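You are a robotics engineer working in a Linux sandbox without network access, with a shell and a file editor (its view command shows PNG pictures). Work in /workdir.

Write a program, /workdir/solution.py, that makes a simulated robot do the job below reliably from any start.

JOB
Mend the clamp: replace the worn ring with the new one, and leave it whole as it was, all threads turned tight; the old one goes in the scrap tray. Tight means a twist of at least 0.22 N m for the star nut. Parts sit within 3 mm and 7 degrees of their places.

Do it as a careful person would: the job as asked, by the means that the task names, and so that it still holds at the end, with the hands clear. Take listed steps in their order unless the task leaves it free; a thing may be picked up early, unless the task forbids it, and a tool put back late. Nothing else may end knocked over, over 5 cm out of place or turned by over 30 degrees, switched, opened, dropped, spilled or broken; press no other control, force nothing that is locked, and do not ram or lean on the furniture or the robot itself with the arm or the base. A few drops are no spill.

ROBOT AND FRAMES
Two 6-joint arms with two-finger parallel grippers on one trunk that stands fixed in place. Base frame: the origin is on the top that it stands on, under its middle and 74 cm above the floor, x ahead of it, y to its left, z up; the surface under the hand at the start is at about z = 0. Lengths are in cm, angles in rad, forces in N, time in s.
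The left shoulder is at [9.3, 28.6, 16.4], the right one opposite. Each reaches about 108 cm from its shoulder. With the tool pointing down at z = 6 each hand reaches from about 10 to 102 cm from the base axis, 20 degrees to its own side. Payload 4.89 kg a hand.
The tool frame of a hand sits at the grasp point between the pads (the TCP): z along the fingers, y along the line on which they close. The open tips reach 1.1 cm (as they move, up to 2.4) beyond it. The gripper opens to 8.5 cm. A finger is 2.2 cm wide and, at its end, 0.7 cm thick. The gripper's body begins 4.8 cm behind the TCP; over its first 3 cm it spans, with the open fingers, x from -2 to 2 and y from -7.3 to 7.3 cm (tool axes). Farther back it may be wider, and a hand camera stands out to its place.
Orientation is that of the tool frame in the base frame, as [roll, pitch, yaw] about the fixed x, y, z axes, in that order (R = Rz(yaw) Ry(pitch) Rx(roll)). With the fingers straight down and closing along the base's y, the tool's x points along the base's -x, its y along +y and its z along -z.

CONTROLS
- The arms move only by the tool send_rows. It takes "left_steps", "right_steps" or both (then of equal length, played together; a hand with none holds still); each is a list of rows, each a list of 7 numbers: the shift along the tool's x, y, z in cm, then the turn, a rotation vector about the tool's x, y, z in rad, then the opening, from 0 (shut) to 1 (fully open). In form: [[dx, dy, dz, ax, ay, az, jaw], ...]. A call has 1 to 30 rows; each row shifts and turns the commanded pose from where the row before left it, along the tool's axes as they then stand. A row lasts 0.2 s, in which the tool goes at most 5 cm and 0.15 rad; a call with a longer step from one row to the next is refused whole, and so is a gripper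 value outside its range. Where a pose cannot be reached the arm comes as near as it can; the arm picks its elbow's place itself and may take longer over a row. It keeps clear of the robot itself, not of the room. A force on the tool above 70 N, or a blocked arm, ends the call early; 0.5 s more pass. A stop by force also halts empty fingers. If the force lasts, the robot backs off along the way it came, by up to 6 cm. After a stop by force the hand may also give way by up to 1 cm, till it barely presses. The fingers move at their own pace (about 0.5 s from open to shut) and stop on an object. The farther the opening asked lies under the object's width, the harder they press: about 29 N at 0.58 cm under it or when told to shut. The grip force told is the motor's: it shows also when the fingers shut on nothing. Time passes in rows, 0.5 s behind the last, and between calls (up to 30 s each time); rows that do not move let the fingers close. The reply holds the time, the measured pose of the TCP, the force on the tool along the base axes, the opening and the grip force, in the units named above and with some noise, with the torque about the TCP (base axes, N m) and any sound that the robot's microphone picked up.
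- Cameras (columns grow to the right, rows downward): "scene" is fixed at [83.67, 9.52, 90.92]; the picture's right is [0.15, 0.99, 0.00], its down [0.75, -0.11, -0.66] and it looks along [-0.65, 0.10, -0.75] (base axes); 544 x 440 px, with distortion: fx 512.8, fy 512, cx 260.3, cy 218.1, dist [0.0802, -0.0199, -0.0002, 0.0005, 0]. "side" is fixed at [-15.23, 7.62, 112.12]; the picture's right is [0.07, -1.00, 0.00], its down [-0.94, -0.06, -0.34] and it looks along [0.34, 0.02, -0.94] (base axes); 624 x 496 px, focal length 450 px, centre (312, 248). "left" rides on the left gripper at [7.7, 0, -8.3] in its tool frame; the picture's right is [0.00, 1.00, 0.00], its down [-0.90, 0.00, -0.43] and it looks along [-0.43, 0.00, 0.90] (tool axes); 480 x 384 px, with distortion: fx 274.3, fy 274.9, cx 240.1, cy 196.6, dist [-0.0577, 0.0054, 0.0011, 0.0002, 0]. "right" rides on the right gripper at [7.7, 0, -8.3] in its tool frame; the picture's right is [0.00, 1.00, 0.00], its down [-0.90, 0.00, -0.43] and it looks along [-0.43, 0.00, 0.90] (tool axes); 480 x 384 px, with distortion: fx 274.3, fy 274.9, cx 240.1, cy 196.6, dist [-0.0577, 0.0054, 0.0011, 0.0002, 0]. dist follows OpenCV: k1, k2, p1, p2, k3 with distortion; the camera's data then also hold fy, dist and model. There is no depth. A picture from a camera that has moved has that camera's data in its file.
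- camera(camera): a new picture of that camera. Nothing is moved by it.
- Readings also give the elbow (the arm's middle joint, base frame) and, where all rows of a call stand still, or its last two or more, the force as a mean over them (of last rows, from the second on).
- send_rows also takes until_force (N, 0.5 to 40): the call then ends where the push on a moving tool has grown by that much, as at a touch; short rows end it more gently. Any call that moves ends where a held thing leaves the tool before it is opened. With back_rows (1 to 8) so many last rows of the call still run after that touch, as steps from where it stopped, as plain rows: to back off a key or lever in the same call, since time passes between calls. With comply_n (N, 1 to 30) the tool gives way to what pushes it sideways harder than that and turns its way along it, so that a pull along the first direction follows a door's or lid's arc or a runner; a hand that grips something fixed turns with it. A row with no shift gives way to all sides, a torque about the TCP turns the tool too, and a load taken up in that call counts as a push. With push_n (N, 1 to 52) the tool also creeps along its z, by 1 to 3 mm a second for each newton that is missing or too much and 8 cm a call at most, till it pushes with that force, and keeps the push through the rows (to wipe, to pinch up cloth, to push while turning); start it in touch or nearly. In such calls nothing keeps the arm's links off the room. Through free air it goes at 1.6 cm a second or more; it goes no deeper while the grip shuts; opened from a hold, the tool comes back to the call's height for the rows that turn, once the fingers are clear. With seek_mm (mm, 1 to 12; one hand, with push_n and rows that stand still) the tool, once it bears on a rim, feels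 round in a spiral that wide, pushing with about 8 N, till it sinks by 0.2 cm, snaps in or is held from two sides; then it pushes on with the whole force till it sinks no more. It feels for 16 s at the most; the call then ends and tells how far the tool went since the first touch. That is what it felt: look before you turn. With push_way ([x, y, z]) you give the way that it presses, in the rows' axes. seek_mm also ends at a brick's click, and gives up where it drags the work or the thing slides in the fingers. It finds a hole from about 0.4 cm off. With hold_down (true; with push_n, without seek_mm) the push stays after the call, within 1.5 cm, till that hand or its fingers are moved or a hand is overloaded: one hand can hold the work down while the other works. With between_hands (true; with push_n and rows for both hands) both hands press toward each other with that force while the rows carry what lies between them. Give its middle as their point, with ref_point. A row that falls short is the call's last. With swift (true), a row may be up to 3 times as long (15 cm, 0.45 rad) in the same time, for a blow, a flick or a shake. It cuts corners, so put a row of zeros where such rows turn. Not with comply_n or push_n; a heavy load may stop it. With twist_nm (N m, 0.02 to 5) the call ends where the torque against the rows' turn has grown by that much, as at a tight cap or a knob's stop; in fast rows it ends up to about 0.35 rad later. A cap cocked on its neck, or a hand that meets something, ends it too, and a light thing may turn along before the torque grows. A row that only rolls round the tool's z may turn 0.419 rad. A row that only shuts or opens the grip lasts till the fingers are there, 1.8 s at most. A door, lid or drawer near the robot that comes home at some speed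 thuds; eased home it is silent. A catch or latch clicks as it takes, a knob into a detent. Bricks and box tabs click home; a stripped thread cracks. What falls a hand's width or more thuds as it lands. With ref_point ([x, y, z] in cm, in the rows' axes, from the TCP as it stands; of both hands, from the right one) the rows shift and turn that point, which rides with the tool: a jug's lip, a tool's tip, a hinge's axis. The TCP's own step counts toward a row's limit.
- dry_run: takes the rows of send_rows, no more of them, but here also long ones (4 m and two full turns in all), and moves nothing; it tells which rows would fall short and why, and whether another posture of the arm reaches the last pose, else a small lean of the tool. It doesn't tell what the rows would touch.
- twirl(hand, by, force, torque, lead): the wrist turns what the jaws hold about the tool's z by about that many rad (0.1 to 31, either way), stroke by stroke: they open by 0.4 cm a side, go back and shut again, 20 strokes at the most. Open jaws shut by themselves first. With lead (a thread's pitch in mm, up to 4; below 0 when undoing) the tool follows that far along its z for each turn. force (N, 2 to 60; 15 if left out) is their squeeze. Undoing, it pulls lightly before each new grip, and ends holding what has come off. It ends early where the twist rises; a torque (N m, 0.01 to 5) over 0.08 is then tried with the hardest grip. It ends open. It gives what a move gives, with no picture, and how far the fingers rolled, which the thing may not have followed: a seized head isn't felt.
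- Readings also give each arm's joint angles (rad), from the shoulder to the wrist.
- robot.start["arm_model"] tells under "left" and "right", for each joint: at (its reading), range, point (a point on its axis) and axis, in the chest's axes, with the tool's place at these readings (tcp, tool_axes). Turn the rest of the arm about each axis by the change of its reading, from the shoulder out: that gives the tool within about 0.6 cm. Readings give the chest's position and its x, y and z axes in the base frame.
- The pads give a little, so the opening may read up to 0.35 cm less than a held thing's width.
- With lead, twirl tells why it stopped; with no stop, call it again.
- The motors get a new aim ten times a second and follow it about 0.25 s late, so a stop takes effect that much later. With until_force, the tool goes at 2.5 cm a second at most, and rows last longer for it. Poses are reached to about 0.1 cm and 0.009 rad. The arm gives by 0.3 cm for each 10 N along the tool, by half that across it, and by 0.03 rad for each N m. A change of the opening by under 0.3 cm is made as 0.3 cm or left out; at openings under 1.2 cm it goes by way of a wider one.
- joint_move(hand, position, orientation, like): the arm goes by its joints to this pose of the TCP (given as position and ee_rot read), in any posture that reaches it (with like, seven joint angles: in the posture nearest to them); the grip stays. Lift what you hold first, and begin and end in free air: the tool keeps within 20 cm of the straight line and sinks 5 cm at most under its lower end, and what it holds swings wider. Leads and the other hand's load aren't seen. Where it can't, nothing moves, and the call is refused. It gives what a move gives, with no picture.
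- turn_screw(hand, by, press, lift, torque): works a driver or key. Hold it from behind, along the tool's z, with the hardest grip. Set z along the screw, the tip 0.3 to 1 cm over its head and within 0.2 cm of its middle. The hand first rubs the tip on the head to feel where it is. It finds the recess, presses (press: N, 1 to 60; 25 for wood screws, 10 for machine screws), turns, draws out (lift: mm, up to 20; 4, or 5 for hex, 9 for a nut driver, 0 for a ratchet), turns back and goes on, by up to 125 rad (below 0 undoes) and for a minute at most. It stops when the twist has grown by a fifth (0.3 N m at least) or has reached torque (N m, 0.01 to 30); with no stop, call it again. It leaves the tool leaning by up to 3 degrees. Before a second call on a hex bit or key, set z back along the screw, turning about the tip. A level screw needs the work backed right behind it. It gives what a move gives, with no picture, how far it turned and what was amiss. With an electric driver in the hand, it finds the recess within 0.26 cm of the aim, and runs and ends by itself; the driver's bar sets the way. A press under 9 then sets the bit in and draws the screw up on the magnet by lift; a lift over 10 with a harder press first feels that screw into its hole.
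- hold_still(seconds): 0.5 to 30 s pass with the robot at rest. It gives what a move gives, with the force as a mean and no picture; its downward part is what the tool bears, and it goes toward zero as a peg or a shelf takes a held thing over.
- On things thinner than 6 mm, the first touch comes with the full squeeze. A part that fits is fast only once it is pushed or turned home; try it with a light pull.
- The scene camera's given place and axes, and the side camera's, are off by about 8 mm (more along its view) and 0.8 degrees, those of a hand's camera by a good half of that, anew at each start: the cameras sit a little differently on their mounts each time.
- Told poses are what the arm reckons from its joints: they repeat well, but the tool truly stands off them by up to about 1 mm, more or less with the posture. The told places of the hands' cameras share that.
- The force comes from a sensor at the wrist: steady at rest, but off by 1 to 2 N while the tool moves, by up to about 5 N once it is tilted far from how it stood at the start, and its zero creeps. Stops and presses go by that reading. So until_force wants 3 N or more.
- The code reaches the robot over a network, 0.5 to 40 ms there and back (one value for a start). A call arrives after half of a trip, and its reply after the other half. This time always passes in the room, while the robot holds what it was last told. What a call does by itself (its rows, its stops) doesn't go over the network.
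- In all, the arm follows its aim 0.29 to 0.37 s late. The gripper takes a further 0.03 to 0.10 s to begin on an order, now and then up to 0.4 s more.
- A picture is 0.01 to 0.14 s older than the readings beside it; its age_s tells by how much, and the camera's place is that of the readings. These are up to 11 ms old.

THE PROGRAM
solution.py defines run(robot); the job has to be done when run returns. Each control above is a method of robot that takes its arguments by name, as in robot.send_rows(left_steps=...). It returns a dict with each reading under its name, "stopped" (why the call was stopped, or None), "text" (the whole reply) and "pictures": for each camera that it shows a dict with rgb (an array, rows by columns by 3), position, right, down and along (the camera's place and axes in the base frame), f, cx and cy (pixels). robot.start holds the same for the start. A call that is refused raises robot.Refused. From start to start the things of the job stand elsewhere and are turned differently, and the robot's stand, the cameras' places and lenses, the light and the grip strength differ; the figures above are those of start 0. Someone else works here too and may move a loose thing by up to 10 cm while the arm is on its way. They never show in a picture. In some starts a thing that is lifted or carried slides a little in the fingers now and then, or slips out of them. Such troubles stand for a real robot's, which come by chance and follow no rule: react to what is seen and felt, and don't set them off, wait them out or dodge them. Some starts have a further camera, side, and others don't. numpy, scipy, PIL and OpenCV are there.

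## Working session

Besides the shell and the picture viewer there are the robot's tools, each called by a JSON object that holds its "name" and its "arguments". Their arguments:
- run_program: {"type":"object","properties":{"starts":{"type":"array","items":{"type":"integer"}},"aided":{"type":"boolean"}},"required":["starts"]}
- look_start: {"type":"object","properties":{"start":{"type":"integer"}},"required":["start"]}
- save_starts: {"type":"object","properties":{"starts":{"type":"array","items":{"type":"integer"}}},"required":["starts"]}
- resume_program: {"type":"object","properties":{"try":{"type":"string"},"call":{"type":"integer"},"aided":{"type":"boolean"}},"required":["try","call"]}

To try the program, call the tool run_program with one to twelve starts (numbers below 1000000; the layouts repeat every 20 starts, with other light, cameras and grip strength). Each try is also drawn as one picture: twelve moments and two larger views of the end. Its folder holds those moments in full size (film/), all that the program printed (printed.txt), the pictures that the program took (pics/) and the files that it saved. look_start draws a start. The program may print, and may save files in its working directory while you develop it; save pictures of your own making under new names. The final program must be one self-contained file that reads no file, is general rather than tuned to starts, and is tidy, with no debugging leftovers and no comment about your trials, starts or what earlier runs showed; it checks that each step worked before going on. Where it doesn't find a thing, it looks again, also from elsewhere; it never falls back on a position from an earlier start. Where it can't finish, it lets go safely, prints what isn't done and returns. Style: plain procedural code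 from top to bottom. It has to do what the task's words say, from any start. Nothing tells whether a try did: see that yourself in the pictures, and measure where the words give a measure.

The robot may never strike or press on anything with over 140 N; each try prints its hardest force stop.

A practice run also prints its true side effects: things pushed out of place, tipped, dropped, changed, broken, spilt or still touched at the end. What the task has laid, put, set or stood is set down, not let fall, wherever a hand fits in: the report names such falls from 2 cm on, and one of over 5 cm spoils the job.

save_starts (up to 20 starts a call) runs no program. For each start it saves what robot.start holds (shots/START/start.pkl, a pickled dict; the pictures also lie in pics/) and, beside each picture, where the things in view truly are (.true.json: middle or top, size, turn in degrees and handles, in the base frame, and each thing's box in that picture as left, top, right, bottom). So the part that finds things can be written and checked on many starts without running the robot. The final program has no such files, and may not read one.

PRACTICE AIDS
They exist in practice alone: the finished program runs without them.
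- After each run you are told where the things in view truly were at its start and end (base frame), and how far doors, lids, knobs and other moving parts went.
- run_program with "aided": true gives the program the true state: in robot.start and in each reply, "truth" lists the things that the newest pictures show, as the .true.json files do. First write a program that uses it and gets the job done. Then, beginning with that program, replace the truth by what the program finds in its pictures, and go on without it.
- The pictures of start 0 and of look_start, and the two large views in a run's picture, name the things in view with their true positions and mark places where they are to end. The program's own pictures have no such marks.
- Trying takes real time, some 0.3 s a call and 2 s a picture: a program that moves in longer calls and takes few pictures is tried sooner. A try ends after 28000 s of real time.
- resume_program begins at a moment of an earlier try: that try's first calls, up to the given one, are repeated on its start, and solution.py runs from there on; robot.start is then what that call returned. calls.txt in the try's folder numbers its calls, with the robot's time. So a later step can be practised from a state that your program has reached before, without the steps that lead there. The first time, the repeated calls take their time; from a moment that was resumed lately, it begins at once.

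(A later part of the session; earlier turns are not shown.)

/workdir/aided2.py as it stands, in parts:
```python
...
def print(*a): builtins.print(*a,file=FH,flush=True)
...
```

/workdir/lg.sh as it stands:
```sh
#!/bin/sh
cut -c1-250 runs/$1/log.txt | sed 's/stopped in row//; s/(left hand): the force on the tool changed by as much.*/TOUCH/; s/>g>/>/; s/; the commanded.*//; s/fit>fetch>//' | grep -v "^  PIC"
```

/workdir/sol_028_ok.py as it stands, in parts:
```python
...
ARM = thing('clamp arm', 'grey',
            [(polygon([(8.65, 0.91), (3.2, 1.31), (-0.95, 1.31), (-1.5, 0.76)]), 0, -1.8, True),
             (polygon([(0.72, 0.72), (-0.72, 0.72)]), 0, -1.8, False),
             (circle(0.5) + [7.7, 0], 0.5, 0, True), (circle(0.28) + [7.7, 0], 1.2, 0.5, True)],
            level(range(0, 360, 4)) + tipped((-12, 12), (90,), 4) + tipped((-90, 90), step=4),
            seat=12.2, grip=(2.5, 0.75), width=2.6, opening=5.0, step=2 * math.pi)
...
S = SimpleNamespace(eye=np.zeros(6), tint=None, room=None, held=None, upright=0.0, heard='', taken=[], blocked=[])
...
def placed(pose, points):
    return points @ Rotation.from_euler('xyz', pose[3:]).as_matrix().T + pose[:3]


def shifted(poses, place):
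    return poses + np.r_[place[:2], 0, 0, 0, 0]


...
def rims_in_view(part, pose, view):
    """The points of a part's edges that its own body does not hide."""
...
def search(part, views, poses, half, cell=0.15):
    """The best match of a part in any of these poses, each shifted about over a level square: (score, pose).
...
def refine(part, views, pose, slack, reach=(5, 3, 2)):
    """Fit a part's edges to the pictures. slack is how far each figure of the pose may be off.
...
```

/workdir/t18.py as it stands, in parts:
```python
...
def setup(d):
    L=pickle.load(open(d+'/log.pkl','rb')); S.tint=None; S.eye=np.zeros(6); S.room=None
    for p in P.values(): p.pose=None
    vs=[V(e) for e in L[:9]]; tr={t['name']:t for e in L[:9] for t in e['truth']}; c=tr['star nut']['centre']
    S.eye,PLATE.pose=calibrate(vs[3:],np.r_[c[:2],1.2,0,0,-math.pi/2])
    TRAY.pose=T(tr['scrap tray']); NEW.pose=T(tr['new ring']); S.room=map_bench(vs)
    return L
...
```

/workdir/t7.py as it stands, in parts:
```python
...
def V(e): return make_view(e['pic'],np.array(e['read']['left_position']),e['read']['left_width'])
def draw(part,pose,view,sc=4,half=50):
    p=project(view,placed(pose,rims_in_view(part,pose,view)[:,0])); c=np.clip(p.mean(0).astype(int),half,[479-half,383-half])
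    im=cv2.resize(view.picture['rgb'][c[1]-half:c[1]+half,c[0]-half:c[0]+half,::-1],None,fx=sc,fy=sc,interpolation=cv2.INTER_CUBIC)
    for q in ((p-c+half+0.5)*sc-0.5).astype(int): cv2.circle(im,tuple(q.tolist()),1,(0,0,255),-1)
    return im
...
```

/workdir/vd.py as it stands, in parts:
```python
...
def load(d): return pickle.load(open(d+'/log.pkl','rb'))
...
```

```bash
cd /workdir && ./lg.sh 029_start101 | grep -v "^    search\|examine>\|>examine \|look_round>\|    refine" | grep -n "" | sed -n '/push_over>travel 1539.8/,$p' | cut -c1-185 | grep "= hunt\|push_over 1\|push_over 2\|TOUCH\|stop" | head -40; ./lg.sh 029_start101 | head -70 | grep -n "left the\|hunt\|slide\|IN " | cut -c1-200 | head -20; ./lg.sh 029_start112 | sed -n '/DROP chip guard \[25.4/,$p' | grep -B3 "seen_lying chip guard None" | head -12;  grep -n "PIC" runs/029_start112/log.txt | grep seen_lying | tail -3; grep -n "PIC\|= examine" runs/029_start101/log.txt | grep -B4 "None true \[   9.1" | head -20 | cut -c1-150
```

```text
403:pick_up>approach>push_over 1556.3 [12.0, -3.51, 4.16] F [0.1, 0.3, 0.3] w 0.0  | 
404:pick_up>approach>push_over 1558.2 [12.26, -4.87, 4.18] F [-0.5, 0.3, 0.1] w 0.0  |  7 TOUCH
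405:pick_up>approach>push_over 1559.3 [12.26, -4.87, 4.19] F [-0.7, 0.1, 0.1] w 0.0  | 
408:  = hunt clamp arm [15.13 -6.05  1.44  1.57  0.07 -3.03] true [  15.34   -7.53    1.6  -174.     90.  ] cpu 8.3
413:pick_up>approach>push_over 1603.1 [12.38, -4.38, 4.14] F [-0.4, 0.4, 0.8] w 0.0  | 
414:pick_up>approach>push_over 1605.3 [12.52, -6.11, 4.15] F [0.4, 0.3, 0.3] w 0.0  |  8 TOUCH
415:pick_up>approach>push_over 1606.4 [12.53, -6.11, 4.17] F [-0.1, 0.3, 0.2] w 0.0  | 
418:  = hunt clamp arm [15.31 -7.71  1.52  1.57  0.07  3.13] true [ 15.36  -9.16   1.6  179.    90.  ] cpu 8.6
423:pick_up>approach>push_over 1650.9 [12.86, -5.74, 4.13] F [-0.1, 0.3, 0.9] w 0.0  | 
424:pick_up>approach>push_over 1653.9 [12.85, -9.15, 4.11] F [-0.1, 2.1, 0.8] w 0.0  | 
429:  = hunt clamp arm [ 15.24 -11.1    1.51   1.57   0.08   2.89] true [ 14.85 -12.56   1.6  166.    90.  ] cpu 5.4
433:pick_up>approach>push_over 1689.3 [13.33, -8.54, 4.17] F [-0.1, 0.8, 0.4] w 0.0  | 
434:pick_up>approach>push_over 1692.3 [12.47, -11.86, 4.2] F [0.8, 2.5, 1.1] w 0.0  | 
438:  = hunt clamp arm [ 14.43 -14.33   1.48   1.58   0.07   2.66] true [ 13.77 -15.62   1.6  153.    90.  ] cpu 7.9
446:  = hunt clamp arm [ 13.52 -16.11   1.56  -1.39   0.05   2.65] true [ 13.77 -15.62   1.6  153.    90.  ] cpu 73.9
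450:pick_up>approach>push_over 1829.7 [10.41, -16.76, 4.16] F [-0.2, 0.5, 0.7] w 0.0  | 
451:pick_up>approach>push_over 1832.7 [12.04, -13.71, 4.22] F [-1.1, -0.9, 1.2] w 0.0  | 
454:  = hunt clamp arm [ 15.05 -13.27   1.67  -1.48   0.08   2.87] true [ 15.14 -12.82   1.6  165.    90.  ] cpu 9.0
458:pick_up>approach>push_over 1871.8 [12.06, -14.51, 4.26] F [0.0, 0.1, 0.6] w 0.0  | 
459:pick_up>approach>push_over 1874.8 [13.03, -11.21, 4.3] F [-0.5, -1.2, 1.5] w 0.0  | 
462:  = hunt clamp arm [ 15.93 -10.09   1.51  -1.56   0.07   3.09] true [ 15.96  -9.79   1.6  177.    90.  ] cpu 7.2
465:pick_up>approach>push_over 1909.9 [13.42, -11.95, 4.13] F [0.5, -0.3, 0.6] w 0.0  | 
466:pick_up>approach>push_over 1913.0 [13.62, -8.53, 4.22] F [0.2, -1.1, 1.2] w 0.0  | 
470:  = hunt clamp arm [16.05 -6.67  1.45 -1.57  0.07 -2.94] true [  15.98   -6.36    1.6  -168.     90.  ] cpu 7.1
473:pick_up>approach>push_over 1948.2 [13.99, -9.14, 4.14] F [0.2, 0.2, 0.9] w 0.0  | 
474:pick_up>approach>push_over 1951.3 [13.32, -5.8, 4.17] F [0.3, -1.1, 1.8] w 0.0  | 
477:  = hunt clamp arm [15.38 -3.38  1.45 -1.58  0.06 -2.7 ] true [  15.23   -3.1     1.6  -155.     90.  ] cpu 9.1
482:pick_up>approach>push_over 1995.3 [14.05, -6.19, 4.2] F [-0.1, 0.1, 0.2] w 0.0  | 
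483:pick_up>approach>push_over 1998.4 [12.55, -3.05, 4.23] F [1.9, -0.9, 2.5] w 0.0  | 
486:  = hunt clamp arm [13.78 -0.18  1.53 -1.57  0.07 -2.41] true [  13.55    0.08    1.6  -138.     90.  ] cpu 8.9
491:pick_up>approach>push_over 2041.4 [13.33, -3.36, 4.21] F [0.2, 0.0, 0.8] w 0.0  | 
492:pick_up>approach>push_over 2044.5 [11.04, -0.79, 4.24] F [1.4, -1.1, 1.0] w 0.0  | 
495:  = hunt clamp arm [11.5   2.23  1.53 -1.57  0.06 -2.16] true [  11.29    2.35    1.6  -124.     90.  ] cpu 8.4
503:  = hunt clamp arm [11.51  2.24  1.5  -1.57  0.07 -2.16] true [  11.29    2.35    1.6  -124.     90.  ] cpu 77.3
506:pick_up>approach>push_over 2179.8 [11.79, -0.98, 4.27] F [0.3, 0.0, 0.7] w 0.0  | 
507:pick_up>approach>push_over 2183.0 [8.87, 0.93, 4.26] F [1.8, 0.0, 1.2] w 0.0  | 
510:  = hunt clamp arm [ 8.64  3.99  1.56 -1.57  0.06 -1.91] true [   8.42    4.05    1.6  -110.     90.  ] cpu 8.3
514:  = hunt clamp arm [ 8.64  4.    1.51 -1.57  0.06 -1.92] true [   8.42    4.05    1.6  -110.     90.  ] cpu 8.3
518:  = hunt clamp arm [ 8.64  4.    1.53 -1.57  0.06 -1.91] true [   8.42    4.05    1.6  -110.     90.  ] cpu 7.8
522:  = hunt clamp arm [ 8.63  3.98  1.55 -1.57  0.07 -1.92] true [   8.42    4.05    1.6  -110.     90.  ] cpu 6.9
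25:take_off>lift_off 247.1 [27.44, -2.06, 17.63] F [0.4, -0.1, -0.6] w 3.72 IN [-0.05 -0.06  1.83] tilt 0 | 
26:take_off>lift_off>rise>rise 248.0 [27.42, -2.05, 18.05] F [-0.4, 0.2, -1.0] w 3.72 IN [-0.04 -0.08  1.85] tilt 0 | 
28:take_off>park>travel 255.2 [27.51, 12.95, 18.01] F [0.3, -0.1, -0.4] w 3.72 IN [-0.05 -0.02  1.81] tilt 1 | 
29:take_off>park>set_down 260.3 [27.43, 13.0, 6.85] F [-0.1, 0.4, 0.2] w 3.72 IN [ 0.01 -0.02  1.75] tilt 0 | 
30:take_off>park>set_down>feel_down 264.1 [27.48, 12.96, 3.01] F [0.1, 0.3, 1.3] w 3.72 IN [-0.05  0.03  1.81] tilt 0 |  16 TOUCH
31:take_off>park>set_down>feel_down 265.1 [27.47, 12.97, 3.01] F [0.0, 0.7, 0.6] w 3.72 IN [-0.06  0.04  1.81] tilt 0 | 
42:take_off>lift_off 279.3 [27.5, -4.52, 14.15] F [-0.4, 0.5, -3.9] w 2.6 IN [-1.08  0.01  1.15] tilt 1 | 
43:take_off>lift_off>rise>rise 281.1 [27.51, -4.52, 18.07] F [0.0, 0.0, -3.5] w 2.6 IN [-0.98 -0.    1.17] tilt 1 | 
45:take_off>park>travel 283.8 [15.76, -15.19, 17.98] F [0.3, 1.0, -0.4] w 0.0 IN [10.54 -5.01 16.47] tilt 85 |  6 (left hand): the held thing left the tool
46:take_off>park>travel 284.8 [15.79, -15.19, 17.96] F [0.4, 0.9, -0.1] w 0.0 IN [11.31 -5.41 16.61] tilt 90 | 
52:locate>hunt>g>examine>set_jaws 294.4 [27.45, -2.02, 18.04] F [-0.3, 0.0, 0.3] w 8.48  | 
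53:g>hunt>examine>travel 297.0 [15.73, -15.22, 19.04] F [-0.1, 0.7, 0.1] w 8.48  | 
54:locate>hunt>g>examine 297.9 [15.77, -15.2, 19.04] F [0.3, 0.9, 0.4] w 8.48  | 
55:g>hunt>examine>travel 301.2 [15.75, -15.19, 19.02] F [0.1, 0.3, 0.4] w 8.48  | 
56:locate>hunt>g>examine 302.1 [15.84, -15.25, 19.03] F [0.2, 0.0, 0.2] w 8.48  | 
57:g>hunt>examine>travel 305.4 [15.81, -15.16, 18.98] F [0.3, 0.0, 0.4] w 8.48  | 
58:locate>hunt>g>examine 306.3 [15.81, -15.16, 18.99] F [0.3, 0.0, 0.6] w 8.48  | 
65:locate>hunt>look_round>travel 318.2 [27.51, -2.09, 20.0] F [-0.5, -0.2, 0.0] w 8.48  | 
66:locate>hunt>look_round>travel 321.3 [33.99, 26.94, 36.01] F [0.1, -0.4, 0.1] w 8.48  | 
67:locate>hunt>look_round>travel 324.0 [27.42, -2.09, 35.97] F [0.3, 0.0, 0.3] w 8.48  | 
pick_up>approach 986.6 [25.05, -12.57, 2.71] F [1.0, 1.2, -0.6] w 7.33  | 
    search chip guard 0.33 [ 25.36 -11.5    0.03   3.14  -0.     0.  ]
    refine 0.36 [ 25.39 -11.69   0.03] [179.9   -0.21   3.18]
  = seen_lying chip guard None true [ 25.4  -11.9    1.95 -36.   180.  ] cpu 0.1
--
pick_up>approach 1022.8 [25.08, -12.53, 2.67] F [0.9, 0.8, 0.2] w 7.33  | 
    search chip guard 0.36 [ 25.4  -11.31  -0.02   3.14  -0.01  -0.  ]
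    refine 0.32 [ 25.42 -11.41  -0.02] [179.68  -0.41   0.9 ]
  = seen_lying chip guard None true [ 25.4  -11.9    1.95 -36.   180.  ] cpu 0.1
--
pick_up>approach 1060.1 [25.03, -12.56, 2.68] F [1.0, 1.3, -0.1] w 7.33  | 
    search chip guard 0.37 [ 25.36 -11.33  -0.02   3.14   0.    -0.01]
1307:  PIC 172 fit>fetch>pick_up>approach>g>seen_lying>look
1312:  PIC 173 fit>fetch>pick_up>approach>g>seen_lying>look
1317:  PIC 174 fit>fetch>pick_up>approach>g>seen_lying>look
657:  PIC 99 fit>fetch>pick_up>approach>g>seen_lying>look
676:  PIC 100 pick_up>park>g>hunt>g>examine>look
679:  PIC 101 pick_up>park>g>hunt>g>examine>look
682:  PIC 102 pick_up>park>g>hunt>g>examine>look
692:  = examine chip guard None true [   9.1   -15.5     3.55 -134.     90.  ] cpu 2.1
--
701:  PIC 105 fetch>pick_up>park>g>hunt>look_round>look
706:  PIC 106 pick_up>park>g>hunt>g>examine>look
709:  PIC 107 pick_up>park>g>hunt>g>examine>look
712:  PIC 108 pick_up>park>g>hunt>g>examine>look
723:  = examine chip guard None true [   9.1   -15.5     3.55 -134.     90.  ] cpu 2.5
727:  PIC 109 pick_up>park>g>hunt>g>examine>look
730:  PIC 110 pick_up>park>g>hunt>g>examine>look
733:  PIC 111 pick_up>park>g>hunt>g>examine>look
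743:  = examine chip guard None true [   9.1   -15.5     3.55 -134.     90.  ] cpu 2.3
750:  PIC 112 pick_up>park>g>hunt>g>examine>look
753:  PIC 113 pick_up>park>g>hunt>g>examine>look
756:  PIC 114 pick_up>park>g>hunt>g>examine>look
767:  = examine chip guard None true [   9.1   -15.5     3.55 -134.     90.  ] cpu 2.3
771:  PIC 115 pick_up>park>g>hunt>g>examine>look
```

```bash
cd /workdir && sed -n 683,692p runs/029_start101/log.txt | cut -c1-120; sed -n 714,723p runs/029_start101/log.txt | cut -c1-120; python3 - <<'EOF'
import pickle, cv2, numpy as np
L=pickle.load(open('runs/029_start101/log.pkl','rb'))
M=pickle.load(open('runs/029_start112/log.pkl','rb'))
ims=[L[i]['pic']['rgb'] for i in (100,101,102)]+[M[i]['pic']['rgb'] for i in (172,173,174)]
cv2.imwrite('g.png',np.vstack([np.hstack(ims[:3]),np.hstack(ims[3:])])[...,::-1])
EOF
cat t9.py | head -40; cat t7.py
```

```text
    search chip guard 0.25 [  8.5  -15.47   1.9    0.     0.     0.  ]
    search chip guard 0.28 [  8.22 -15.15   2.67   0.35   0.    -2.09]
    search chip guard 0.25 [  8.64 -14.7    3.15   0.73   0.    -2.88]
    search chip guard 0.21 [  8.81 -14.31   3.16   1.13   0.     3.14]
    search chip guard 0.30 [  8.43 -14.79   2.6    1.57   0.    -2.36]
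    search chip guard 0.21 [  9.1  -16.03   2.36   2.01   0.     0.  ]
    search chip guard 0.28 [  9.95 -15.79   1.74   2.41   0.     1.05]
    search chip guard 0.30 [  8.18 -15.47   0.89   2.79   0.    -1.57]
    search chip guard 0.26 [  8.2  -15.47   0.     3.14   0.     0.  ]
  = examine chip guard None true [   9.1   -15.5     3.55 -134.     90.  ] cpu 2.1
    search chip guard 0.10 [ 21.97 -20.99   2.67   0.35   0.    -2.88]
    search chip guard 0.14 [ 20.26 -22.37   3.15   0.73   0.     1.31]
    search chip guard 0.32 [ 21.11 -22.65   3.16   1.13   0.     1.57]
    search chip guard 0.44 [ 21.65 -23.25   2.6    1.57   0.     1.57]
    refine 0.36 [ 21.78 -23.2    2.48] [84.85  0.   89.65]
    search chip guard 0.32 [ 19.39 -22.95   2.36   2.01   0.    -1.57]
    search chip guard 0.14 [ 19.16 -22.5    1.74   2.41   0.    -1.57]
    search chip guard 0.10 [ 21.44 -21.37   0.89   2.79   0.    -1.83]
    search chip guard 0.08 [ 22.05 -21.15   0.     3.14   0.     0.  ]
  = examine chip guard None true [   9.1   -15.5     3.55 -134.     90.  ] cpu 2.5
import pickle,time,sys,glob
from multiprocessing import Pool
exec(open('src/a_vision.py').read()); exec(open('src/b_motion.py').read())
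cv2.setNumThreads(1)
np.set_printoptions(precision=2,suppress=True,linewidth=200)
P={'star nut':NUT,'clamp arm':ARM,'chip guard':GUARD,'new ring':NEW,'worn ring':WORN,'scrap tray':TRAY}
st=pickle.load(open('shots/0/start.pkl','rb'))
o,A=camera_pose(st['pictures']['left']); R=Rotation.from_euler('xyz',st['left_ee_rot']).as_matrix()
S.mount_place=R.T@(o-st['left_position']); S.mount_axes=R.T@A
def V(e): return make_view(e['pic'],np.array(e['read']['left_position']),e['read']['left_width'])
def T(t):
    p=P[t['name']]; y=math.radians(t['yaw']); c=np.array(t['centre'],float)
    if p is ARM: return np.r_[c+[-3.56*math.cos(y),-3.56*math.sin(y),0.3],0,0,y]
    return np.r_[c+[0,0,p.height/2],0,0,y]
def one(d):
    out=[]; L=pickle.load(open(d+'/log.pkl','rb')); S.tint=None; S.eye=np.zeros(6); S.room=None; t0=time.time()
    vs=[V(e) for e in L[:9]]; tr={t['name']:t for e in L[:9] for t in e['truth']}
    PLATE.pose=find_clamp(vs[:3]); f=calibrate(vs[3:],PLATE.pose); S.eye,PLATE.pose=f
    out.append(('clamp',d,*(PLATE.pose[:2]-tr['star nut']['centre'][:2]),time.time()-t0)); t0=time.time()
    for p in (TRAY,NEW):
        r=search_bench(p,vs,p.rests[0]); p.pose=r[0][1]
        out.append(('survey '+p.name,d,r[0][0],max(s for s,x in r if np.linalg.norm((x-p.pose)[:2])>6),np.linalg.norm(p.pose[:2]-tr[p.name]['centre'][:2]),time.time()-t0)); t0=time.time()
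    S.room=map_bench(vs); n=0
    for i,e in enumerate(L[9:60],9):
        tr.update({t['name']:t for t in e['truth']}); v=V(e); tcp=np.array(e['read']['left_position'])
        if 'seen_on_clamp' in e['name']:
            on={k:abs(T(t)[:2]-PLATE.pose[:2]).max()<1 and t['centre'][2]>6 for k,t in tr.items() if k in P}
            order=['new ring','chip guard','clamp arm','star nut']; top=max([j for j,k in enumerate(order) if on.get(k)],default=-1)
            for j in (top,top+1):
                if 0<=j<4:
                    p=P[order[j]]; yaws = np.radians(range(-48, 49, 4)) if p is ARM else p.rests[0][:, 5]
                    score, pose = max((search(p, [v], turned(np.r_[PLATE.pose[:2], z, PLATE.pose[3:]], yaws), 0.3, 0.1) for z in np.arange(p.seat, STUD_TOP + p.height + 0.6, 0.5)), key=lambda found: found[0])
                    q,y=refine(p, [v], np.r_[PLATE.pose[:2], pose[2:]], [0.03, 0.03, 0.5, 0.02, 0.02, 0.05])
                    out.append((('on ' if j==top else 'off ')+p.name,d,score,q,y[2]-p.seat))
        if 'seen_lying' in e['name']:
            k=min((k for k in tr if k in P and (k=='scrap tray')==('scrap_approach' in e['name'])),key=lambda k:np.linalg.norm(np.array(tr[k]['centre'][:2])-tcp[:2])); p=P[k]; x=T(tr[k])
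            if np.linalg.norm(np.array(tr[k]['centre'][:2])-tcp[:2])>4 or tr[k].get('tilt',0)>5: continue
            s,y=search(p,[v],turned(x+[0.5,-0.4,0,0,0,0],p.rests[0][:,5]),2.5); q,y=refine(p,[v],y,[.5,.5,0,0,0,.1])
            out.append((f"lying {k} {'far' if tcp[2]>14 else 'mid' if tcp[2]>6 else 'near'}",d,s,q,np.linalg.norm((y-x)[:2])))
            y=search(p,[v],turned(x+[7,0,0,0,0,0],p.rests[0][:,5]),2.5); q=refine(p,[v],y[1],[.5,.5,0,0,0,.1])[0]
import pickle,time,sys,glob
exec(open('src/a_vision.py').read())
np.set_printoptions(precision=2,suppress=True,linewidth=200)
P={'star nut':NUT,'clamp arm':ARM,'chip guard':GUARD,'new ring':NEW,'worn ring':WORN}
def begin(d):
    st=pickle.load(open(d+'/state.pkl','rb')); S.eye,S.tint,S.room,S.mount_place,S.mount_axes,PLATE.pose,TRAY.pose=[st[k] for k in 'eye tint room mp ma plate tray'.split()]
    return pickle.load(open(d+'/log.pkl','rb'))
def V(e): return make_view(e['pic'],np.array(e['read']['left_position']),e['read']['left_width'])
def draw(part,pose,view,sc=4,half=50):
    p=project(view,placed(pose,rims_in_view(part,pose,view)[:,0])); c=np.clip(p.mean(0).astype(int),half,[479-half,383-half])
    im=cv2.resize(view.picture['rgb'][c[1]-half:c[1]+half,c[0]-half:c[0]+half,::-1],None,fx=sc,fy=sc,interpolation=cv2.INTER_CUBIC)
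    for q in ((p-c+half+0.5)*sc-0.5).astype(int): cv2.circle(im,tuple(q.tolist()),1,(0,0,255),-1)
    return im
if __name__=='__main__':
    tiles=[]
    for d,i,t in pickle.load(open('odd.pkl','rb')):
        L=begin(d); p=P[t['name']]
        if 'look_round' in L[i+4]['name'] or not L[i+4]['name'].endswith('_run_look'): print('skip',d); continue
        views=[V(e) for e in L[i+4:i+7]]; DBG=[]; t0=time.time()
        c=np.r_[np.array(t['centre'][:2])+[0.7,-0.4],0,0,0,0]; R=[]
        for poses in p.rests:
            s,x=search(p,views,poses+c,2); q,y=refine(p,views,x,[.5,.5,.3,.15,.15,.15])
            n=np.mean([len(rims_in_view(p,y,v)) for v in views])
            R.append((round((q-0.35)*n),round(s,2),round(q,2),round(math.degrees(math.acos(placed(np.r_[0,0,0,y[3:]],np.array([0,0,1.]))[2]))),y))
        R.sort(key=lambda r:-r[0]); y=R[0][-1]
        print(d[-6:],t['name'],t['tilt'],*[tuple(map(float,r[:4])) for r in R[:1]+[r for r in R if abs(r[3]-R[0][3])>25][:1]],'t%.1f'%(time.time()-t0),placed(y,p.middle)-t['centre'])
        tiles.append(draw(p,y,V(L[i+8]),2,65))
    while len(tiles)%6: tiles.append(tiles[0]*0)
    cv2.imwrite('v/m.png',np.vstack([np.hstack(tiles[i:i+6]) for i in range(0,len(tiles),6)]))
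```

View /workdir/g.png

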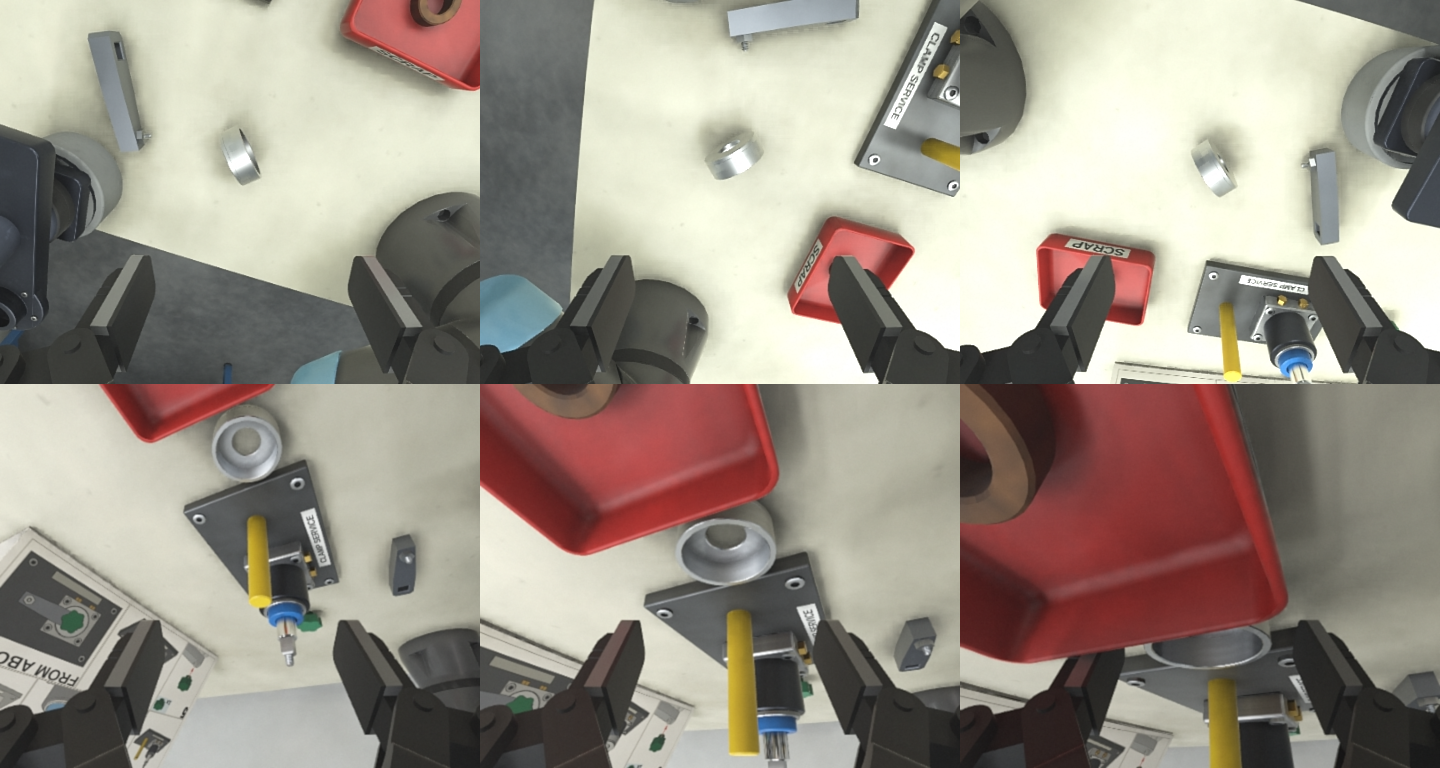

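```bash
cd /workdir && cat > t20.py <<'EOF'
from t18 import *
from t7 import draw
import t7
t7.S.__dict__.update(S.__dict__)
def cases(d,name,tilt):
    L=pickle.load(open(d+'/log.pkl','rb')); out=[]; i=0
    txt=open(d+'/log.txt').read().split('\n'); last=[]
    for l in txt:
        if l.startswith('  PIC'): last.append(int(l.split()[1]))
        if l.startswith('  = examine '+name):
            t=[t for j in last[-3:] for t in L[j]['truth'] if t['name']==name]
            if t and t[-1]['tilt']>=tilt and np.linalg.norm(np.array(t[-1]['centre'][:2])-L[last[-1]]['read']['left_position'][:2])<8: out.append((last[-3],t[-1]))
    return out
if __name__=='__main__':
    tiles=[]
    for d in ('runs/029_start101','runs/027_start107'):
        L=setup(d); t7.S.__dict__.update(S.__dict__)
        for i,t in cases(d,'clamp arm',60)[:9]:
            views=[V(e) for e in L[i:i+3]]; R=[]
            for poses in ARM.rests[3:5]:
                s,x=search(ARM,views,shifted(poses,np.array(t['centre'])),2.5); q,y=refine(ARM,views,x,[.5,.5,.3,.15,.15,.15])
                n=sum(len(rims_in_view(ARM,y,v)) for v in views)
                R.append(f"s {s:.2f} q {q:.2f} n {n} ev {(q-0.35)*n:.0f} err {np.linalg.norm(placed(y,ARM.middle)-t['centre']):.2f} {y[3:]}")
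                if len(tiles)<12: tiles+= [draw(ARM,y,v,2,70) for v in views]
            print(d[-3:],i,' | '.join(R))
    cv2.imwrite('g.png',np.vstack([np.hstack(tiles[i:i+6]) for i in (0,6)]))
EOF
python3 t20.py
```

```text
101 17 s 0.65 q 0.85 n 609 ev 302 err 0.06 [-1.59  0.07 -2.72] | s 0.65 q 0.82 n 624 ev 295 err 1.20 [ 1.55  0.07 -2.72]
101 162 s 0.64 q 0.86 n 522 ev 268 err 0.11 [-1.57  0.07 -2.71] | s 0.63 q 0.83 n 528 ev 255 err 1.23 [ 1.57  0.07 -2.71]
101 165 s 0.64 q 0.85 n 598 ev 300 err 0.05 [-1.57  0.07 -2.94] | s 0.67 q 0.81 n 604 ev 278 err 1.22 [ 1.57  0.07 -2.94]
101 168 s 0.57 q 0.77 n 588 ev 249 err 1.18 [-1.58 -0.13  0.11] | s 0.58 q 0.77 n 569 ev 238 err 0.09 [ 1.56 -0.11  0.11]
101 171 s 0.57 q 0.84 n 579 ev 283 err 0.09 [-1.57  0.07  3.13] | s 0.56 q 0.79 n 584 ev 257 err 1.15 [1.57 0.07 3.13]
101 174 s 0.73 q 0.92 n 659 ev 375 err 0.07 [-1.57  0.07  2.89] | s 0.72 q 0.89 n 665 ev 358 err 1.25 [1.57 0.08 2.89]
101 177 s 0.71 q 0.90 n 566 ev 314 err 0.06 [-1.57  0.07  2.66] | s 0.70 q 0.84 n 574 ev 283 err 1.18 [1.57 0.07 2.66]
101 181 s 0.72 q 0.90 n 566 ev 310 err 0.06 [-1.57  0.07  2.66] | s 0.71 q 0.86 n 574 ev 291 err 1.19 [1.58 0.07 2.66]
101 187 s 0.59 q 0.70 n 510 ev 176 err 0.21 [-1.39  0.05  2.65] | s 0.58 q 0.65 n 505 ev 154 err 1.00 [1.75 0.05 2.66]
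107 23 s 0.57 q 0.69 n 673 ev 231 err 0.13 [-1.61 -0.14  1.25] | s 0.59 q 0.72 n 671 ev 247 err 1.33 [ 1.52 -0.14  1.25]
```

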